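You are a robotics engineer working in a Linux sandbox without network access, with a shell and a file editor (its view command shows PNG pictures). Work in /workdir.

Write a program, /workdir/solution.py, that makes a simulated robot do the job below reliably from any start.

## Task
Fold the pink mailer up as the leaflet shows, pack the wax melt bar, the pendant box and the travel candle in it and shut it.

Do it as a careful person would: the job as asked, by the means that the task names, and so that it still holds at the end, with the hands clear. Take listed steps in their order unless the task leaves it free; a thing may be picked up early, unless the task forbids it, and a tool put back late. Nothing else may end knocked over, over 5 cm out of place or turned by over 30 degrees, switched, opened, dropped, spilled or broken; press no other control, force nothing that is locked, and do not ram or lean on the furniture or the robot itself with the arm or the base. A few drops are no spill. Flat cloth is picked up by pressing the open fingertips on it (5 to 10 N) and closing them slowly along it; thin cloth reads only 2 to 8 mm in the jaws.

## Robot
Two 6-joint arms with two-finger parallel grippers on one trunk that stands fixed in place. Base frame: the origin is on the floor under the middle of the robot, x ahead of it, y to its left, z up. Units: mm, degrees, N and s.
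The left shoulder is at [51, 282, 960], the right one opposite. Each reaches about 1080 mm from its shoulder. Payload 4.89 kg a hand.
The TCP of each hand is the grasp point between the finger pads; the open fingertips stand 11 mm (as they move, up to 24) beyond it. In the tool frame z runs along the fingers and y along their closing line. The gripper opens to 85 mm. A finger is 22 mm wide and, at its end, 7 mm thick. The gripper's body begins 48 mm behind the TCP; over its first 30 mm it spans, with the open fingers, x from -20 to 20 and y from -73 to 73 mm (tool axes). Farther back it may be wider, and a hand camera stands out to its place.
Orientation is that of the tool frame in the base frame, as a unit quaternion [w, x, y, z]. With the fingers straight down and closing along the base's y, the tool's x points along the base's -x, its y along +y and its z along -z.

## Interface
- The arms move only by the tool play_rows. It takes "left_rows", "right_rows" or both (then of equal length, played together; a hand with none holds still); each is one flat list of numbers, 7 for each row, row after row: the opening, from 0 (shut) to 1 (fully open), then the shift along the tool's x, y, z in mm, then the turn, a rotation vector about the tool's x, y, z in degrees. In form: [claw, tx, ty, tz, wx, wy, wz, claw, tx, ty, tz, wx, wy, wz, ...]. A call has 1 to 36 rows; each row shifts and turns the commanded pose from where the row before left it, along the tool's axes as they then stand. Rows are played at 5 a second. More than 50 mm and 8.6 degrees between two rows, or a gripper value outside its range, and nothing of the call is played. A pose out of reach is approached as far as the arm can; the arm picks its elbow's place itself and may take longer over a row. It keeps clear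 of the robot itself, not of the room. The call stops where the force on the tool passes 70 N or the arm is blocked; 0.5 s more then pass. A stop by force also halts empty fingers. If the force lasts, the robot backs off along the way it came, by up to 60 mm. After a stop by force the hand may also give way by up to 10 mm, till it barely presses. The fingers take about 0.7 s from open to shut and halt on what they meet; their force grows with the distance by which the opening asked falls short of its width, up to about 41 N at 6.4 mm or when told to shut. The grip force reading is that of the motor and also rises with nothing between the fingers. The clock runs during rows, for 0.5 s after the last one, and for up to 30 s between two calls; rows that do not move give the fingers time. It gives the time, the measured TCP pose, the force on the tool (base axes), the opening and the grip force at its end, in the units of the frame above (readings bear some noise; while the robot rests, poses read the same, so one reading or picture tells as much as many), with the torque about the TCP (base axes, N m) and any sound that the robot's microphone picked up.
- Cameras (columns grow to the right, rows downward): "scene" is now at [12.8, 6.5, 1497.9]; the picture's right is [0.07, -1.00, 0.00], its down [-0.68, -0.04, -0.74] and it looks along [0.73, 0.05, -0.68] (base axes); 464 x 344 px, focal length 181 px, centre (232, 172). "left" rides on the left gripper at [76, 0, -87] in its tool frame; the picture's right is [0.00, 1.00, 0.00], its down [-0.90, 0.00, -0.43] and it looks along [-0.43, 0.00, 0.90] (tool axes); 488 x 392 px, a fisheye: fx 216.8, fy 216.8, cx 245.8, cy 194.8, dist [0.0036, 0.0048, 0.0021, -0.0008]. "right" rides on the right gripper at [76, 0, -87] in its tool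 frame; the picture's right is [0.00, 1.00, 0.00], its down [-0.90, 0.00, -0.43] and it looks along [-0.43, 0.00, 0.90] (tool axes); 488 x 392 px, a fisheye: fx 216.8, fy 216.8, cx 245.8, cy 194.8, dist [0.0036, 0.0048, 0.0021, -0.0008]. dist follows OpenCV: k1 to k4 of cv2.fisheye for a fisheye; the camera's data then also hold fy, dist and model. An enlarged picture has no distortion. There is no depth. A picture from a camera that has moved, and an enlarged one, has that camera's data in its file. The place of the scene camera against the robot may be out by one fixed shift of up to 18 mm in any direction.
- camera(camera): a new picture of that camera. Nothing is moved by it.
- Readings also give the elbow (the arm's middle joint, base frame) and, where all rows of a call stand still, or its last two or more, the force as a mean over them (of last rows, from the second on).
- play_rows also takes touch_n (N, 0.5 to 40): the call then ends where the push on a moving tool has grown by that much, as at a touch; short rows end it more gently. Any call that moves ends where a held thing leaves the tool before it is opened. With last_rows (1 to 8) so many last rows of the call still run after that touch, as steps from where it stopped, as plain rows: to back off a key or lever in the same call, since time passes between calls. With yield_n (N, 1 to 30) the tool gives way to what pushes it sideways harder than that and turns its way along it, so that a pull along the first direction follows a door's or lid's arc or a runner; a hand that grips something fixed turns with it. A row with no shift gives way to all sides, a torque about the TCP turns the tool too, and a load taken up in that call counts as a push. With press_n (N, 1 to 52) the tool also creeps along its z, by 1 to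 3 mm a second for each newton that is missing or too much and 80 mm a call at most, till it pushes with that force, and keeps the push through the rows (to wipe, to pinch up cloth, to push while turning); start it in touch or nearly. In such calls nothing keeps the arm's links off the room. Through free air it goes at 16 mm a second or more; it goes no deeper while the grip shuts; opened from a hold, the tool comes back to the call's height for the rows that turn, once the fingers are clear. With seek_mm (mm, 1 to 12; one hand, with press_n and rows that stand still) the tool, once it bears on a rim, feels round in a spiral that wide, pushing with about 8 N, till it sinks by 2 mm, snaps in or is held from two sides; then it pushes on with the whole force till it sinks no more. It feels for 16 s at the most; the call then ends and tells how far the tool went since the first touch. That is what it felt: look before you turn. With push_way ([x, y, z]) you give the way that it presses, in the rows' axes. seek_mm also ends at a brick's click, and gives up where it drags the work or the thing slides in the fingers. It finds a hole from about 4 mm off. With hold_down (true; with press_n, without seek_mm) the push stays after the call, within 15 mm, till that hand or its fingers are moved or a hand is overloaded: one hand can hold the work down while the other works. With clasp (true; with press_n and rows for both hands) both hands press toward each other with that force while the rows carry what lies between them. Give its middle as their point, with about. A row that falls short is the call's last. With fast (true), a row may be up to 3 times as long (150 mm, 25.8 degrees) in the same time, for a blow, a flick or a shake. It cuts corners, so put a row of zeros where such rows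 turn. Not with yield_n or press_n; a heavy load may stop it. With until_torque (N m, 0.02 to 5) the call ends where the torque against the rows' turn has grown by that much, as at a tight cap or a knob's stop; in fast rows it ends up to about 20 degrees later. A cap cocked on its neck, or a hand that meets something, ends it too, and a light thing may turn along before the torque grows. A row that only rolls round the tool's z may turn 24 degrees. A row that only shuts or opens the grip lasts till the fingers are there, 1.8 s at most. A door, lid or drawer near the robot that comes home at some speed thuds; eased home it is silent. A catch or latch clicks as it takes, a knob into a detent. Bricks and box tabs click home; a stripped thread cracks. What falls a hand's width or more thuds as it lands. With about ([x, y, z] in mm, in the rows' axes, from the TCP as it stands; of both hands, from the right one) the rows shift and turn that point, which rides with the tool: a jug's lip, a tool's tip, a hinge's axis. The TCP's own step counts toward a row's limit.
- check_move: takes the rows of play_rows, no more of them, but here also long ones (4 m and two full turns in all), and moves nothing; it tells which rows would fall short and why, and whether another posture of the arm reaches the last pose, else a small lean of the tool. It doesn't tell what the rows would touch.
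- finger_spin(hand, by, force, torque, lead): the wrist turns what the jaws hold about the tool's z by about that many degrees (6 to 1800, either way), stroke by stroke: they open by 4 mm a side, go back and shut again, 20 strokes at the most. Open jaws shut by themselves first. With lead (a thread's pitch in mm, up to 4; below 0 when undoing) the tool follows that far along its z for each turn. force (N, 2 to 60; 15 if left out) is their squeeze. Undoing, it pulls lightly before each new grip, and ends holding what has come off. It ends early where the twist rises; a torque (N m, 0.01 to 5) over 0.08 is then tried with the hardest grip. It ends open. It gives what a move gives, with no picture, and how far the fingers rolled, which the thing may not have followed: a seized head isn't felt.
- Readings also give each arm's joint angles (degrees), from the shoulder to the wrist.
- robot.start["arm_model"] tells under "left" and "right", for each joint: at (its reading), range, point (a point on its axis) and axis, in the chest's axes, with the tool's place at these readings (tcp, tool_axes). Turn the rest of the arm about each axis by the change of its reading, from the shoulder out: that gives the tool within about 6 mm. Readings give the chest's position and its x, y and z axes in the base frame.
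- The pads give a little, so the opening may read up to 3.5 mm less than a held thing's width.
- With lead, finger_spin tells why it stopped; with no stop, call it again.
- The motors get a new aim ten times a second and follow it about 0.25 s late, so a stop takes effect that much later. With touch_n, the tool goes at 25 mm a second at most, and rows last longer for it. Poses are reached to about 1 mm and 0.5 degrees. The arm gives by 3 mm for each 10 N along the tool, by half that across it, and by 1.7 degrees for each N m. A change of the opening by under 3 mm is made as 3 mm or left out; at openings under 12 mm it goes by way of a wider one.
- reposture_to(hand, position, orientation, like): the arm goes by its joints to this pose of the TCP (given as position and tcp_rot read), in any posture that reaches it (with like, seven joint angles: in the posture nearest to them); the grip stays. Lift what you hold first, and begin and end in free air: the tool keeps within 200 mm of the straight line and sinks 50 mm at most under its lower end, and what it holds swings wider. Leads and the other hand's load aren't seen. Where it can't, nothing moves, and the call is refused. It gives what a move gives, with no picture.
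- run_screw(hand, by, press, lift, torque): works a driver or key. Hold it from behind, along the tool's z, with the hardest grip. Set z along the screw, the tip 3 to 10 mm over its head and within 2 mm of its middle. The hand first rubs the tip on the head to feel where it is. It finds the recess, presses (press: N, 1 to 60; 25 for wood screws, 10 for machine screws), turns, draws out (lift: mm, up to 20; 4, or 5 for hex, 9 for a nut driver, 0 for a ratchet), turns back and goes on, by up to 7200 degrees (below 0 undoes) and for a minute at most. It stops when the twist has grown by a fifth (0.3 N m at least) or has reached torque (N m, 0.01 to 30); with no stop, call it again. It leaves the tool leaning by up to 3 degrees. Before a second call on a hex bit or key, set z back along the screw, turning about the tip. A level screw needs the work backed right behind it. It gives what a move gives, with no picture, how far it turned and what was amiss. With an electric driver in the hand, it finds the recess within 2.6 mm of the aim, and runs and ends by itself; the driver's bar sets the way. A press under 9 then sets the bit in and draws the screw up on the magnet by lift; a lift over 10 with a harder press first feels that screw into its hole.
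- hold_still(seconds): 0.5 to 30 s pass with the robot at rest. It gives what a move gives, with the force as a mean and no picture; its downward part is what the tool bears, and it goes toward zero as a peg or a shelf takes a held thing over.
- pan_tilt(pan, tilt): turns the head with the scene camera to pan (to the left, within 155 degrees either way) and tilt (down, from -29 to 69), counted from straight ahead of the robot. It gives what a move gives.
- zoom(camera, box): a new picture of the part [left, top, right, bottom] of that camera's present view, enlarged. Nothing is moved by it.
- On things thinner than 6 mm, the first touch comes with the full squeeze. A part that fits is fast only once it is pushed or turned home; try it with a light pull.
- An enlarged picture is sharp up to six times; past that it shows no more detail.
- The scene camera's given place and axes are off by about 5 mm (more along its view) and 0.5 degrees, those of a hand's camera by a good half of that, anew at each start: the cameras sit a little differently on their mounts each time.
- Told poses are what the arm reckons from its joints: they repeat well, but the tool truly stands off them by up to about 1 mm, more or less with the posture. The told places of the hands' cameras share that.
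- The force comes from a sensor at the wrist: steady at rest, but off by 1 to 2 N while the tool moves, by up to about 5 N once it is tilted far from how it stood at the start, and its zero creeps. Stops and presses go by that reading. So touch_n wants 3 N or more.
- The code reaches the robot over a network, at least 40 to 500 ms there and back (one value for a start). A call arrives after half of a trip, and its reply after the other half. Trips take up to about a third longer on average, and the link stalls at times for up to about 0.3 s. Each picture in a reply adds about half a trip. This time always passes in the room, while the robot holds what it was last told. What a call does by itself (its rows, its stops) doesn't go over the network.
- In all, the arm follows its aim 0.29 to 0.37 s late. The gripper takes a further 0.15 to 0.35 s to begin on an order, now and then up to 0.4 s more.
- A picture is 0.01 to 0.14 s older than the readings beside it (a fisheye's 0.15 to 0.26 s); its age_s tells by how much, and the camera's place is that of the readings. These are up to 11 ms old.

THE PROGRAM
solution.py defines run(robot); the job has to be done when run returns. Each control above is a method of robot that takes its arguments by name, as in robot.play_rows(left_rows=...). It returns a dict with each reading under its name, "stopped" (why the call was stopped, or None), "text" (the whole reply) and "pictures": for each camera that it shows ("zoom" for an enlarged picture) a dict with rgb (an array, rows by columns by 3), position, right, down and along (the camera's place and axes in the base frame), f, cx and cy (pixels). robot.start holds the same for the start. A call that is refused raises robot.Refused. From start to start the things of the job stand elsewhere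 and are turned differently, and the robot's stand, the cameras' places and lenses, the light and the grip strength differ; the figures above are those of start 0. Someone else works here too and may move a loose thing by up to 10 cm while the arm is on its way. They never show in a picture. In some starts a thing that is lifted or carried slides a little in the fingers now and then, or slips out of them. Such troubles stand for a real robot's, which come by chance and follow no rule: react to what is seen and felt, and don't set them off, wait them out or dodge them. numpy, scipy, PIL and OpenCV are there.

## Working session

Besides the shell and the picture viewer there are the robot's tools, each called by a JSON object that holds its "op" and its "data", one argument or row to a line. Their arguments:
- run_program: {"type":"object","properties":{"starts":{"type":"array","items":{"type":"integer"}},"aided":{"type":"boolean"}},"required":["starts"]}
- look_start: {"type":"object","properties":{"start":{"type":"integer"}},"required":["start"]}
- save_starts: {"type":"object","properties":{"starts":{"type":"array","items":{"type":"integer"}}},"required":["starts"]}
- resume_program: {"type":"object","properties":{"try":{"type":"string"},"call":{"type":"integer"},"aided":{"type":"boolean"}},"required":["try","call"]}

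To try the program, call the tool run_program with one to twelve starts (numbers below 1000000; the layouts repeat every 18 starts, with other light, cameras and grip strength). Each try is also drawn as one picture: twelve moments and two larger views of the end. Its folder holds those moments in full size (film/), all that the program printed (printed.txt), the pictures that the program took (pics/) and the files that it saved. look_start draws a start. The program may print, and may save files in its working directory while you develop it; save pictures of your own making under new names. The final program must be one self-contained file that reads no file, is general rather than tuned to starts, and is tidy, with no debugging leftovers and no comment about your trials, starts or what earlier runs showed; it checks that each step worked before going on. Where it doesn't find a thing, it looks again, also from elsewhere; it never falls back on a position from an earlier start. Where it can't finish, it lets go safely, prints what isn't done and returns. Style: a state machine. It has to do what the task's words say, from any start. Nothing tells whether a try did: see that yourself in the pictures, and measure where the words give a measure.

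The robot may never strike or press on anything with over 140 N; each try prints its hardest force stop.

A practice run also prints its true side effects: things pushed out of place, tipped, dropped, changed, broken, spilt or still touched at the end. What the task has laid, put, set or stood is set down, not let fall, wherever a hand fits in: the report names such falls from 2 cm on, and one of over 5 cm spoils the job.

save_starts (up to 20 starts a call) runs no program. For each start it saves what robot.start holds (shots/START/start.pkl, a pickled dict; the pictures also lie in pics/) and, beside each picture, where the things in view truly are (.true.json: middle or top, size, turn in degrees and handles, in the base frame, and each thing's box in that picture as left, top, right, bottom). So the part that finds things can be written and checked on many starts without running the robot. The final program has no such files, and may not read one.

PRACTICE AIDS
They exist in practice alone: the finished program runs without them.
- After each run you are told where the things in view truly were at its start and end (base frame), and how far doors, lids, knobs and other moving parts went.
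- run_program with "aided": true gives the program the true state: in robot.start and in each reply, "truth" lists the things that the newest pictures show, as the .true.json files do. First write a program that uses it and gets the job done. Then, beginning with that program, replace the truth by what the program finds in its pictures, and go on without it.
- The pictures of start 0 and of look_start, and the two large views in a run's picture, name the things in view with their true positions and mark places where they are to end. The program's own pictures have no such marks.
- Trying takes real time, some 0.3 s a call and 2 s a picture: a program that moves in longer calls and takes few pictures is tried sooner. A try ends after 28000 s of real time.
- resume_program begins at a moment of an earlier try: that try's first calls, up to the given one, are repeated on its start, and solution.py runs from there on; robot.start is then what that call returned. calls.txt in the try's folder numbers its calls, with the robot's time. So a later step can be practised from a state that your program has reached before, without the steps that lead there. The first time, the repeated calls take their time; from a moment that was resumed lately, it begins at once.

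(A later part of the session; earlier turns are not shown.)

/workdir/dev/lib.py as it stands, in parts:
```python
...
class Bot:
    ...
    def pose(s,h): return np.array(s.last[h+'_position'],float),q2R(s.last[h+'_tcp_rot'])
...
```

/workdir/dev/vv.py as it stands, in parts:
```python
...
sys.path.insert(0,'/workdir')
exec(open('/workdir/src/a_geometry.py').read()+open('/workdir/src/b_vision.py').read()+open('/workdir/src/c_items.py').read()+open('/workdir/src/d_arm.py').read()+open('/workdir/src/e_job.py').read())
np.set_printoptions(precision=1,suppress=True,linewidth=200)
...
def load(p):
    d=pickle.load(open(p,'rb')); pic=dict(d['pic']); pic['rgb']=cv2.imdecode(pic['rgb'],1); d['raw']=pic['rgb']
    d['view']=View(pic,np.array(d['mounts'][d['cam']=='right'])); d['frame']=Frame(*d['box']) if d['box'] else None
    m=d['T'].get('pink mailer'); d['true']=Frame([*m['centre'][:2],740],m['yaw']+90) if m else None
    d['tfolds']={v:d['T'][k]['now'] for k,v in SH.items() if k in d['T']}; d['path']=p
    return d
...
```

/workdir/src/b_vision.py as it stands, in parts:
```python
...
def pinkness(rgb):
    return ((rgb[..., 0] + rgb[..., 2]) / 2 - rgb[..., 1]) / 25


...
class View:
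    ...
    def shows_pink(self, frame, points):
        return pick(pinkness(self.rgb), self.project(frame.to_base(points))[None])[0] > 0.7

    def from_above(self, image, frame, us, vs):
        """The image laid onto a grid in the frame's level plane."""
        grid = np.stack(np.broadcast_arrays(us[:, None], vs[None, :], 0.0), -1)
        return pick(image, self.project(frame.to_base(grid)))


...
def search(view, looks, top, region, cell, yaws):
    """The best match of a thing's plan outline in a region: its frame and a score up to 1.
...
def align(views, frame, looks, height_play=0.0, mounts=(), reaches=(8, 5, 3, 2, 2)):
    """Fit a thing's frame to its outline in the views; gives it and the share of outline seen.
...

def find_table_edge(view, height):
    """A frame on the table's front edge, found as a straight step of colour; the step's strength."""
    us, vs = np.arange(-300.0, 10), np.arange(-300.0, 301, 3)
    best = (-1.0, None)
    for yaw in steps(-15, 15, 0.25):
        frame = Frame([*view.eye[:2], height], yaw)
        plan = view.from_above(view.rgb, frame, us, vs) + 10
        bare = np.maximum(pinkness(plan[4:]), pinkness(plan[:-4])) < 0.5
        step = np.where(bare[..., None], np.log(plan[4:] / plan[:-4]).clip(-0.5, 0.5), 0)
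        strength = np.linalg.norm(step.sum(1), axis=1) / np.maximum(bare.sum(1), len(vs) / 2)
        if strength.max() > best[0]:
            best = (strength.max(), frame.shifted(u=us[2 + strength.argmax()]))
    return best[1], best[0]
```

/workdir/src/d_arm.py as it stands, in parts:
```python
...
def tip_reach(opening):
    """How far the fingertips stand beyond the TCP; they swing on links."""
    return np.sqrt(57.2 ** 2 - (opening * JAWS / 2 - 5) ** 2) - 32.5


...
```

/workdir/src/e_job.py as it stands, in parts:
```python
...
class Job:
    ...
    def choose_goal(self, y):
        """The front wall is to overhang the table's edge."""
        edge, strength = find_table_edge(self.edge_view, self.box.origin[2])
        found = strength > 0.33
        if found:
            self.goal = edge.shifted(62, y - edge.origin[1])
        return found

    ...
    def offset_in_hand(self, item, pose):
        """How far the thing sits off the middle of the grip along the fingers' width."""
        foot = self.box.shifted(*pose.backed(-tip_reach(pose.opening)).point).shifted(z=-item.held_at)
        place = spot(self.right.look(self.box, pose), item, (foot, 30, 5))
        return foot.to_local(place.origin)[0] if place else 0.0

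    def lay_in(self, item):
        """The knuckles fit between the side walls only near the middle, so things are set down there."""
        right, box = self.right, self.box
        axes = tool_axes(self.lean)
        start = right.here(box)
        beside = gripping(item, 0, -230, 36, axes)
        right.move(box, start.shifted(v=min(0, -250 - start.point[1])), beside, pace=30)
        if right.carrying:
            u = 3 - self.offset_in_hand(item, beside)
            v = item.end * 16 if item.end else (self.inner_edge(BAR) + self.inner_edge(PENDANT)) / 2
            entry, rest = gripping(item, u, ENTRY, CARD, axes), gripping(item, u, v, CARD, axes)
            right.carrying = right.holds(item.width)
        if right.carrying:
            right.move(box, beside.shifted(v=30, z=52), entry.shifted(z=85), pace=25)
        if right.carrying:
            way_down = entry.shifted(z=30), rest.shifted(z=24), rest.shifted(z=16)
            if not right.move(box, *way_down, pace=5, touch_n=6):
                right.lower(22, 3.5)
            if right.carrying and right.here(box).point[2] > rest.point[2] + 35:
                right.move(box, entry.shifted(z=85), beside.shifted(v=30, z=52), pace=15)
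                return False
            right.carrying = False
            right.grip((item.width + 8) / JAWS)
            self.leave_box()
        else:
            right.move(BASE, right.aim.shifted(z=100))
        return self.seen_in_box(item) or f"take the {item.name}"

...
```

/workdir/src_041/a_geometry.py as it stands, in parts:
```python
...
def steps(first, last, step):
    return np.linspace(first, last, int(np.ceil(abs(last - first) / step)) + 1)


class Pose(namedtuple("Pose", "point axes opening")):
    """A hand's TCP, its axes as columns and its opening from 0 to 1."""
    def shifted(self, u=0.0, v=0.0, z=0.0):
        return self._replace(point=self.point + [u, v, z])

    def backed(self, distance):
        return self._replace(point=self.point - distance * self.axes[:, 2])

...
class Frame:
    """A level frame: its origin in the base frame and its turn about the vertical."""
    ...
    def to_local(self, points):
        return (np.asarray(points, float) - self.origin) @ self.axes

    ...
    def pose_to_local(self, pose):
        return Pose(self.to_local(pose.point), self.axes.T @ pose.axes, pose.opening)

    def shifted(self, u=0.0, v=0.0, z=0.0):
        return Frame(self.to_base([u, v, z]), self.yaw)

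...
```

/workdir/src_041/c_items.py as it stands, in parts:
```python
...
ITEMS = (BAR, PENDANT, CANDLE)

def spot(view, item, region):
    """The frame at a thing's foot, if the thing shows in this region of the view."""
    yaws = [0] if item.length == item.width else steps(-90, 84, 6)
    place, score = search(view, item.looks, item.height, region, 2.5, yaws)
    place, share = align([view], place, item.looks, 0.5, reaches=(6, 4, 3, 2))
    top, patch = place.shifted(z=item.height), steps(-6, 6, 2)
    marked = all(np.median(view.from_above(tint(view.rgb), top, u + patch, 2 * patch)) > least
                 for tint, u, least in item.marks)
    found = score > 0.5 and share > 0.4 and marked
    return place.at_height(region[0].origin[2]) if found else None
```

View /workdir/view/a.png

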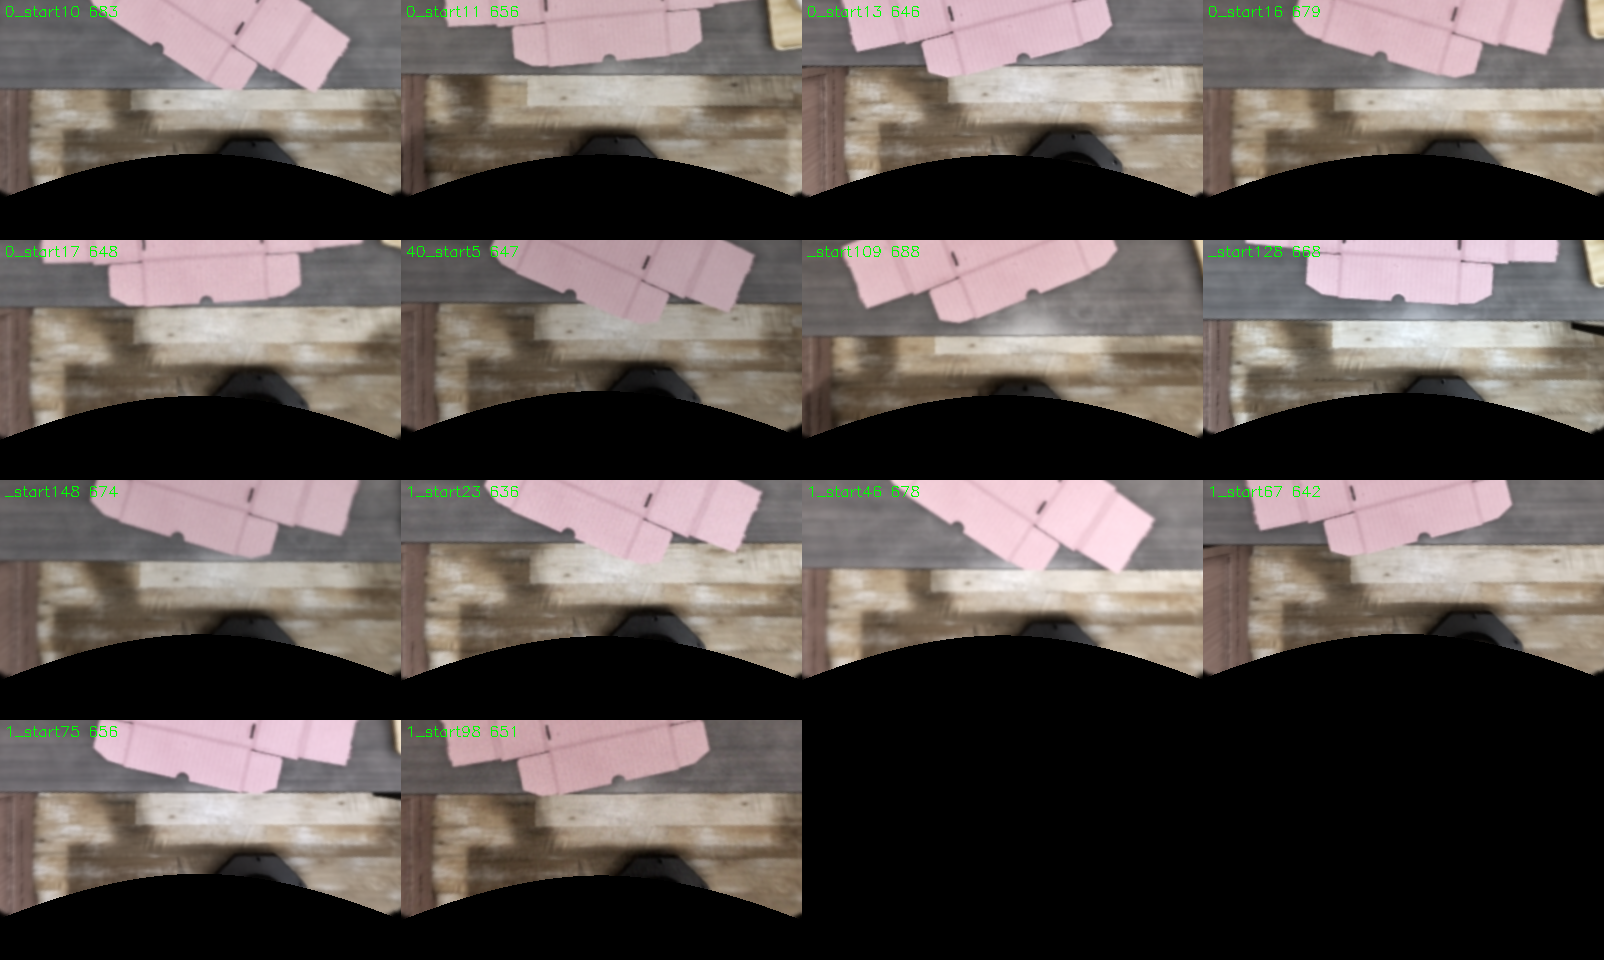

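```bash
cd /workdir; cat > /tmp/e4.py <<'E'
exec(open('/workdir/dev/vv.py').read())
import time
def fe(view,height,mode):
    us, vs = np.arange(-300.0, 10), np.arange(-300.0, 301, 3)
    best = (-1.0, None); prof=[]
    shade=np.log(view.rgb+10); 
    if mode!='A': shade=shade+3*(shade-shade.mean(-1,keepdims=True))
    for yaw in steps(-15, 15, 0.25):
        frame = Frame([*view.eye[:2], height], yaw)
        plan = view.from_above(shade, frame, us, vs)
        pink = view.from_above(pinkness(view.rgb), frame, us, vs)
        bare = np.maximum(pink[4:], pink[:-4]) < 0.5
        if mode=='A':
            step = np.where(bare[..., None], (plan[4:]-plan[:-4]).clip(-0.5, 0.5), 0)
            strength = np.linalg.norm(step.sum(1), axis=1) / np.maximum(bare.sum(1), len(vs) / 2)
        if mode=='B':
            step = np.where(bare, np.linalg.norm(plan[4:]-plan[:-4],axis=-1).clip(0,0.8), 0)
            strength = step.sum(1) / np.maximum(bare.sum(1), len(vs) / 2)
        if mode=='C':
            step = np.where(bare[..., None], (plan[4:]-plan[:-4]).clip(-0.5, 0.5), 0)
            strength = np.linalg.norm(step.sum(1), axis=1) / np.maximum(bare.sum(1), len(vs) / 2)
        if mode=='D':
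            table=np.median(plan[-20:][pink[-20:]<0.5],0)
            foreign=np.linalg.norm(plan-table,axis=-1).clip(0,1)
            step=np.where(bare,foreign[:-4]-foreign[4:],0)
            strength = step.sum(1) / np.maximum(bare.sum(1), len(vs) / 2)
        prof.append(strength)
        if strength.max() > best[0]:
            best = (strength.max(), frame.shifted(u=us[2 + strength.argmax()]))
    P=np.array(prof).max(0); x=view.eye[0]+us[2:-2]; m=np.abs(x-604)>20
    return best[1], best[0], P[m].max(), x[m][P[m].argmax()]
for r in sorted(glob.glob('/workdir/runs/04[01]_start*')):
    ps=sorted(glob.glob(f'{r}/v*.pkl'))
    d=load(ps[1]); v=d['view']; v.mount=np.array(load(ps[-1])['mounts'][0])
    print(r[-9:],end=' ')
    for mode in 'ABCD':
        e,s,o,ox=fe(v,740,mode); print(f'| {mode} {e.origin[0]:.0f} {e.yaw:5.2f} {s:.2f} {o:.2f}',end=' ')
    print()
E
python3 /tmp/e4.py
```

```text
0_start10 | A 604  0.25 0.52 0.30 | B 604  0.00 0.60 0.35 | C 604  0.25 0.55 0.31 | D 605 -0.25 0.50 0.09 
0_start11 | A 604 -0.25 0.48 0.26 | B 605 -0.50 0.63 0.35 | C 604 -0.25 0.51 0.27 | D 605 -0.50 0.53 0.12 
0_start13 | A 604 -0.75 0.60 0.29 | B 606 -1.25 0.74 0.35 | C 604 -0.75 0.61 0.30 | D 606 -1.25 0.66 0.13 
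0_start16 | A 606  0.00 0.52 0.26 | B 606 -0.25 0.59 0.32 | C 606  0.00 0.54 0.28 | D 607 -0.50 0.52 0.10 
0_start17 | A 605 -0.50 0.44 0.29 | B 607 -1.25 0.57 0.32 | C 605 -0.50 0.46 0.30 | D 607 -1.25 0.49 0.11 
40_start5 | A 604 -0.50 0.43 0.28 | B 604 -0.75 0.54 0.32 | C 604 -0.50 0.48 0.29 | D 605 -1.00 0.40 0.09 
_start109 | A 606 -0.25 0.39 0.28 | B 606 -0.50 0.51 0.33 | C 606 -0.25 0.43 0.29 | D 607 -0.75 0.45 0.13 
_start128 | A 604  0.00 0.57 0.27 | B 604 -0.25 0.66 0.35 | C 604  0.00 0.58 0.29 | D 605 -0.50 0.62 0.09 
_start148 | A 604  0.50 0.35 0.27 | B 604  0.25 0.51 0.30 | C 604  0.50 0.41 0.27 | D 605  0.25 0.49 0.10 
1_start23 | A 604  0.25 0.46 0.30 | B 606 -0.25 0.63 0.34 | C 604  0.25 0.51 0.31 | D 606  0.00 0.49 0.11 
1_start46 | A 606 -0.50 0.42 0.27 | B 607 -0.50 0.49 0.32 | C 606 -0.50 0.44 0.29 | D 607 -0.75 0.45 0.10 
1_start67 | A 604  0.00 0.54 0.33 | B 605 -0.50 0.66 0.38 | C 604  0.00 0.57 0.33 | D 605 -0.50 0.58 0.13 
1_start75 | A 605  0.25 0.45 0.27 | B 604  0.00 0.65 0.33 | C 605  0.25 0.48 0.28 | D 606  0.00 0.54 0.12 
1_start98 | A 605 -0.50 0.52 0.27 | B 606 -0.75 0.61 0.34 | C 605 -0.50 0.54 0.29 | D 606 -1.00 0.51 0.11 
```

```bash
cd /workdir; python3 - <<'E'
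import re
p='src/b_vision.py'; s=open(p).read()
i=s.index('def find_table_edge')
s=s[:i]+'''def find_table_edge(view, height):
    """A frame on the table's front edge and the strength of the step in colour there.

    The edge is the straight line that has the table's own colour behind it and another in front."""
    us, vs = np.arange(-300.0, 10), np.arange(-300.0, 301, 3)
    shade = np.log(view.rgb + 10)
    shade = np.dstack([4 * shade - 3 * shade.mean(-1, keepdims=True), pinkness(view.rgb)])
    best = (-1.0, None)
    for yaw in steps(-15, 15, 0.25):
        frame = Frame([*view.eye[:2], height], yaw)
        plan = view.from_above(shade, frame, us, vs)
        colour, bare = plan[..., :3], plan[..., 3] < 0.5
        table = np.median(colour[-20:][bare[-20:]], 0)
        like_table = np.linalg.norm(colour - table, axis=-1) < 0.45
        bare = bare[4:] & bare[:-4]
        counts = bare & np.roll(like_table, -3, 0)[4:]
        step = np.where(counts[..., None], (colour[4:] - colour[:-4]).clip(-0.5, 0.5), 0)
        strength = np.linalg.norm(step.sum(1), axis=1) / np.maximum(bare.sum(1), len(vs) / 2)
        if strength.max() > best[0]:
            best = (strength.max(), frame.shifted(u=us[2 + strength.argmax()]))
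    return best[1], best[0]

'''
open('/tmp/b_try.py','w').write(s[i:])
E
cat > /tmp/e5.py <<'E'
exec(open('/workdir/dev/vv.py').read())
src=open('/tmp/b_try.py').read().replace("        if strength.max() > best[0]:","        PROF.append(strength)\n        if strength.max() > best[0]:")
for r in sorted(glob.glob('/workdir/runs/04[01]_start*')):
    ps=sorted(glob.glob(f'{r}/v*.pkl'))
    d=load(ps[1]); v=d['view']; v.mount=np.array(load(ps[-1])['mounts'][0])
    print(r[-9:],end=' ')
    for th in ('0.3','0.45','0.6'):
        exec(src.replace('0.45',th)); PROF=[]
        e,s=find_table_edge(v,740); P=np.array(PROF).max(0); x=v.eye[0]+np.arange(-300.0, 10)[2:-2]; m=np.abs(x-604)>20
        print(f'| {e.origin[0]:.0f} {e.yaw:5.2f} {s:.2f} {P[m].max():.2f}',end=' ')
    print()
E
python3 /tmp/e5.py
```

```text
0_start10 | 604  0.25 0.40 0.11 | 604  0.25 0.45 0.11 | 604  0.25 0.50 0.11 
0_start11 | 604 -0.25 0.39 0.09 | 604 -0.25 0.48 0.10 | 604 -0.25 0.51 0.13 
0_start13 | 604 -0.75 0.49 0.12 | 604 -0.75 0.60 0.14 | 604 -0.75 0.60 0.15 
0_start16 | 606  0.00 0.40 0.09 | 606  0.00 0.42 0.09 | 606  0.00 0.47 0.10 
0_start17 | 606 -0.75 0.36 0.14 | 606 -0.75 0.40 0.15 | 605 -0.50 0.42 0.16 
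40_start5 | 604 -0.50 0.44 0.12 | 604 -0.50 0.46 0.13 | 604 -0.50 0.46 0.16 
_start109 | 606 -0.25 0.31 0.07 | 606 -0.25 0.33 0.08 | 606 -0.25 0.36 0.11 
_start128 | 604  0.00 0.40 0.12 | 604 -0.25 0.46 0.12 | 604  0.00 0.53 0.16 
_start148 | 604  0.50 0.30 0.08 | 604  0.50 0.34 0.08 | 604  0.50 0.35 0.08 
1_start23 | 604  0.25 0.47 0.12 | 604  0.25 0.49 0.12 | 604  0.25 0.49 0.15 
1_start46 | 606 -0.50 0.34 0.10 | 606 -0.50 0.37 0.10 | 606 -0.50 0.42 0.13 
1_start67 | 604  0.00 0.45 0.13 | 604  0.00 0.56 0.13 | 604  0.00 0.56 0.15 
1_start75 | 604  0.00 0.36 0.12 | 605  0.25 0.44 0.12 | 605  0.25 0.45 0.15 
1_start98 | 605 -0.50 0.41 0.11 | 605 -0.50 0.46 0.12 | 605 -0.50 0.53 0.12 
```

```bash
cd /workdir; python3 - <<'E'
p='src/b_vision.py'; s=open(p).read()
i=s.index('def find_table_edge')
s=s[:i]+'''def find_table_edge(view, height):
    """A frame on the table's front edge and the strength of the step in colour there.

    The edge is a straight step that has the table's own colour behind it."""
    us, vs = np.arange(-300.0, 13), np.arange(-300.0, 301, 3)
    shade = np.log(view.rgb + 10)
    image = np.dstack([4 * shade - 3 * shade.mean(-1, keepdims=True), pinkness(view.rgb)])
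    best = (-1.0, None)
    for yaw in steps(-15, 15, 0.25):
        frame = Frame([*view.eye[:2], height], yaw)
        plan = view.from_above(image, frame, us, vs)
        colour, bare = plan[..., :3], plan[..., 3] < 0.5
        like_table = np.linalg.norm(colour - np.median(colour[-20:][bare[-20:]], 0), axis=-1) < 0.6
        bare = bare[:-7] & bare[4:-3]
        step = (colour[4:-3] - colour[:-7]).clip(-0.5, 0.5)
        step[~(bare & like_table[7:])] = 0
        strength = np.linalg.norm(step.sum(1), axis=1) / np.maximum(bare.sum(1), len(vs) / 2)
        if strength.max() > best[0]:
            best = (strength.max(), frame.shifted(u=us[2 + strength.argmax()]))
    return best[1], best[0]


'''.rstrip('\n')+'\n\n\n'
s=s.replace("[None])[0] > 0.7","[None])[0] > 0.5")
open(p,'w').write(s)
p='src/e_job.py'; s=open(p).read()
s=s.replace("strength > 0.33","strength > 0.22")
open(p,'w').write(s)
E
tail -c 120 src/b_vision.py | od -c | tail -3; head -3 src/c_items.py; tail -4 src_041/b_vision.py
cat > /tmp/e6.py <<'E'
exec(open('/workdir/dev/vv.py').read())
for r in sorted(glob.glob('/workdir/runs/04[01]_start*')):
    ps=sorted(glob.glob(f'{r}/v*.pkl'))
    d=load(ps[1]); v=d['view']; e0,s0=find_table_edge(v,d['frame'].origin[2]); v.mount=np.array(load(ps[-1])['mounts'][0])
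    e,s=find_table_edge(v,740); print(r[-9:],f'{e0.origin[0]:.0f} {e0.yaw:5.2f} {s0:.2f} | {e.origin[0]:.0f} {e.yaw:5.2f} {s:.2f}')
E
python3 /tmp/e6.py
python3 - <<'E'
import glob,re
for r in sorted(glob.glob('/workdir/runs/04[12]_start*')):
    L=open(r+'/log.txt').read().split('\n'); st=''
    for i,l in enumerate(L):
        if l.startswith('=='): st=l
        m=re.search(r'share (\S+)',l)
        if m and float(m.group(1))<0.55: print(r[-9:],st[:40],L[i-1][:60].strip(),'|',l.strip())
E
```

```text
0000140   t   u   r   n       b   e   s   t   [   1   ]   ,       b   e
0000160   s   t   [   0   ]  \n  \n  \n
0000170
# marks: a tint, the place along the thing's top where it must show, and its least value there.
# end: the side of the mailer that the thing is pushed to; 0 is the middle.
# held_at: the fingertips' height over its foot. They find no room between the candle's neighbours.
            best = (strength.max(), frame.shifted(u=us[2 + strength.argmax()]))
    return best[1], best[0]


0_start10 608  0.25 0.50 | 604  0.25 0.50
0_start11 602  0.00 0.51 | 604 -0.25 0.51
0_start13 605  0.25 0.60 | 604 -0.75 0.60
0_start16 605  0.25 0.48 | 606  0.00 0.47
0_start17 606  0.50 0.43 | 605 -0.50 0.42
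40_start5 609  0.00 0.46 | 604 -0.50 0.46
_start109 604  0.25 0.36 | 606 -0.25 0.36
_start128 605  0.00 0.52 | 604  0.00 0.52
_start148 610  0.00 0.35 | 604  0.50 0.35
1_start23 600  0.00 0.49 | 604  0.25 0.49
1_start46 604  0.00 0.41 | 606 -0.50 0.42
1_start67 602  0.25 0.56 | 604  0.00 0.56
1_start75 604  0.00 0.45 | 605  0.25 0.45
1_start98 599  0.50 0.52 | 605 -0.50 0.53
_start109 == lay the pendant box in (after call 19 search [690.  -54.9 775.5] 5 score 0.82 | align [690.3 -55.5 775.4] 7.4 moved [ 0.3 -0.6 -0. ] share 0.29
_start128 == lay the wax melt bar in (after call 1 search [690.  -62.1 775.1] -0 score 0.87 | align [693.6 -60.9 774.5] -0.2 moved [ 3.6  1.2 -0.7] share 0.49
_start128 == lay the pendant box in (after call 19 search [686.6 -57.1 775.1] 6 score 0.83 | align [688.6 -58.7 775.1] 7.0 moved [ 2.  -1.6  0. ] share 0.39
_start148 == lay the pendant box in (after call 20 search [690.6 -54.  774.6] 6 score 0.84 | align [689.5 -55.1 774.7] 4.8 moved [-1.1 -1.1  0.2] share 0.27
1_start23 == lay the wax melt bar in (after call 1 search [690.6 -55.5 775.5] 0 score 0.82 | align [691.5 -55.2 775.8] 0.9 moved [0.9 0.3 0.4] share 0.26
1_start23 == lay the pendant box in (after call 20 search [690.5 -55.5 775.3] 6 score 0.85 | align [692.1 -58.  774.9] 1.5 moved [ 1.5 -2.6 -0.4] share 0.51
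1_start46 == lay the wax melt bar in (after call 1 search [686.7 -63.7 775.9] 6 score 0.82 | align [690.9 -63.9 775.7] 2.6 moved [ 4.3 -0.2 -0.2] share 0.31
1_start67 == lay the wax melt bar in (after call 1 search [694.7 -60.6 774.7] 0 score 0.90 | align [696.9 -60.9 774.3] 1.4 moved [ 2.1 -0.3 -0.5] share 0.46
1_start67 == lay the pendant box in (after call 20 search [690.3 -60.6 774.7] -0 score 0.85 | align [694.5 -61.1 774.3] 0.3 moved [ 4.3 -0.5 -0.4] share 0.54
1_start98 == lay the wax melt bar in (after call 1 search [685.6 -62.9 777. ] -1 score 0.81 | align [689.3 -61.7 776.4] -1.2 moved [ 3.6  1.2 -0.5] share 0.26
1_start98 == lay the pendant box in (after call 21 search [682.6 -62.8 776. ] -1 score 0.75 | align [683.8 -62.7 775.7] 0.8 moved [ 1.1  0.1 -0.3] share 0.40
1_start98 == lay the travel candle in (after call  search [689.6 -60.5 775.1] -1 score 0.65 | align [689.3 -61.8 774.7] -2.2 moved [-0.3 -1.3 -0.4] share 0.46
2_start75 == lay the wax melt bar in (after call 1 search [693.4 -59.7 774.8] 0 score 0.88 | align [695.  -59.3 774.3] 0.1 moved [ 1.6  0.4 -0.5] share 0.50
2_start75 == lay the pendant box in (after call 22 search [691.1 -54.7 774.8] 6 score 0.87 | align [692.2 -55.7 774.5] 6.9 moved [ 1.1 -1.1 -0.2] share 0.26
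```

```bash
cd /workdir; cat > /tmp/h1.py <<'E'
exec(open('/workdir/dev/vv.py').read())
for r in sorted(glob.glob('/workdir/runs/04[12]_start*')):
    prev='';out=[]
    for p in sorted(glob.glob(f'{r}/v*.pkl')):
        d=load(p)
        if d['state'].startswith('lay') and d['state']!=prev:
            item=[i for i in ITEMS if i.name in d['state']][0]; b=d['frame']; pose=b.pose_to_local(Pose(*d['aims'][1]))
            foot=b.shifted(*pose.backed(-tip_reach(pose.opening)).point).shifted(z=-item.held_at)
            yaws = [0] if item.length == item.width else steps(-90, 84, 6)
            place, score = search(d['view'], item.looks, item.height, (foot,30,5), 2.5, yaws)
            place, share = align([d['view']], place, item.looks, 0.5, reaches=(6, 4, 3, 2))
            top, patch = place.shifted(z=item.height), steps(-6, 6, 2)
            marked = all(np.median(d['view'].from_above(tint(d['view'].rgb), top, u + patch, 2 * patch)) > least for tint, u, least in item.marks)
            t=d['T'][item.name]
            out.append(f"{foot.to_local(place.origin)[0]:.1f}/{foot.to_local(t['centre'])[0]:.1f} t{t['tilt']} s{score:.2f} {share:.2f} {int(marked)}")
        prev=d['state']
    print(r[-9:],' | '.join(out))
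E
python3 /tmp/h1.py
```

```text
_start109 1.5/2.0 t0 s0.90 0.66 1 | -4.2/-1.0 t0 s0.81 0.28 1 | -0.7/-0.6 t0 s0.76 0.97 1
_start128 -1.4/-1.1 t1 s0.87 0.49 0 | -5.7/-3.1 t0 s0.83 0.39 1 | -1.2/-0.3 t0 s0.77 0.81 1
_start148 -0.3/-0.5 t0 s0.91 0.64 1 | -6.3/-2.8 t0 s0.84 0.27 1 | 0.1/0.0 t0 s0.79 0.86 1
1_start23 -4.0/0.5 t0 s0.83 0.23 1 | -3.3/-1.6 t0 s0.84 0.50 1 | -1.1/-1.1 t0 s0.87 0.89 1
1_start46 -3.2/-1.1 t12 s0.82 0.30 1 | -0.9/-0.7 t0 s0.81 0.55 1 | 0.9/0.7 t0 s0.83 0.98 1
1_start67 -0.2/-0.1 t0 s0.90 0.46 1 | -1.4/-1.1 t0 s0.86 0.50 1 | 0.2/0.6 t1 s0.97 1.00 1
1_start75 
1_start98 -1.7/0.2 t1 s0.80 0.24 1 | -6.3/-1.0 t1 s0.75 0.39 1 | -0.4/3.3 t1 s0.65 0.50 1
2_start75 -1.0/-0.0 t0 s0.88 0.51 1 | -4.3/-3.2 t0 s0.87 0.21 1 | 0.0/0.2 t0 s0.97 0.96 1
```

```bash
cd /workdir; python3 - <<'E'
p='src/c_items.py'; s=open(p).read()
s=s.replace("def spot(view, item, region):","def spot(view, item, region, least_share=0.4):").replace("share > 0.4 and marked","share > least_share and marked")
open(p,'w').write(s)
p='src/e_job.py'; s=open(p).read()
s=s.replace("item, (foot, 30, 5))","item, (foot, 30, 5), least_share=0.15)").replace("u = 3 - self.offset_in_hand","u = 2.5 - self.offset_in_hand")
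open(p,'w').write(s)
E
dev/build.sh shim
```

```text
1411 solution.py
```

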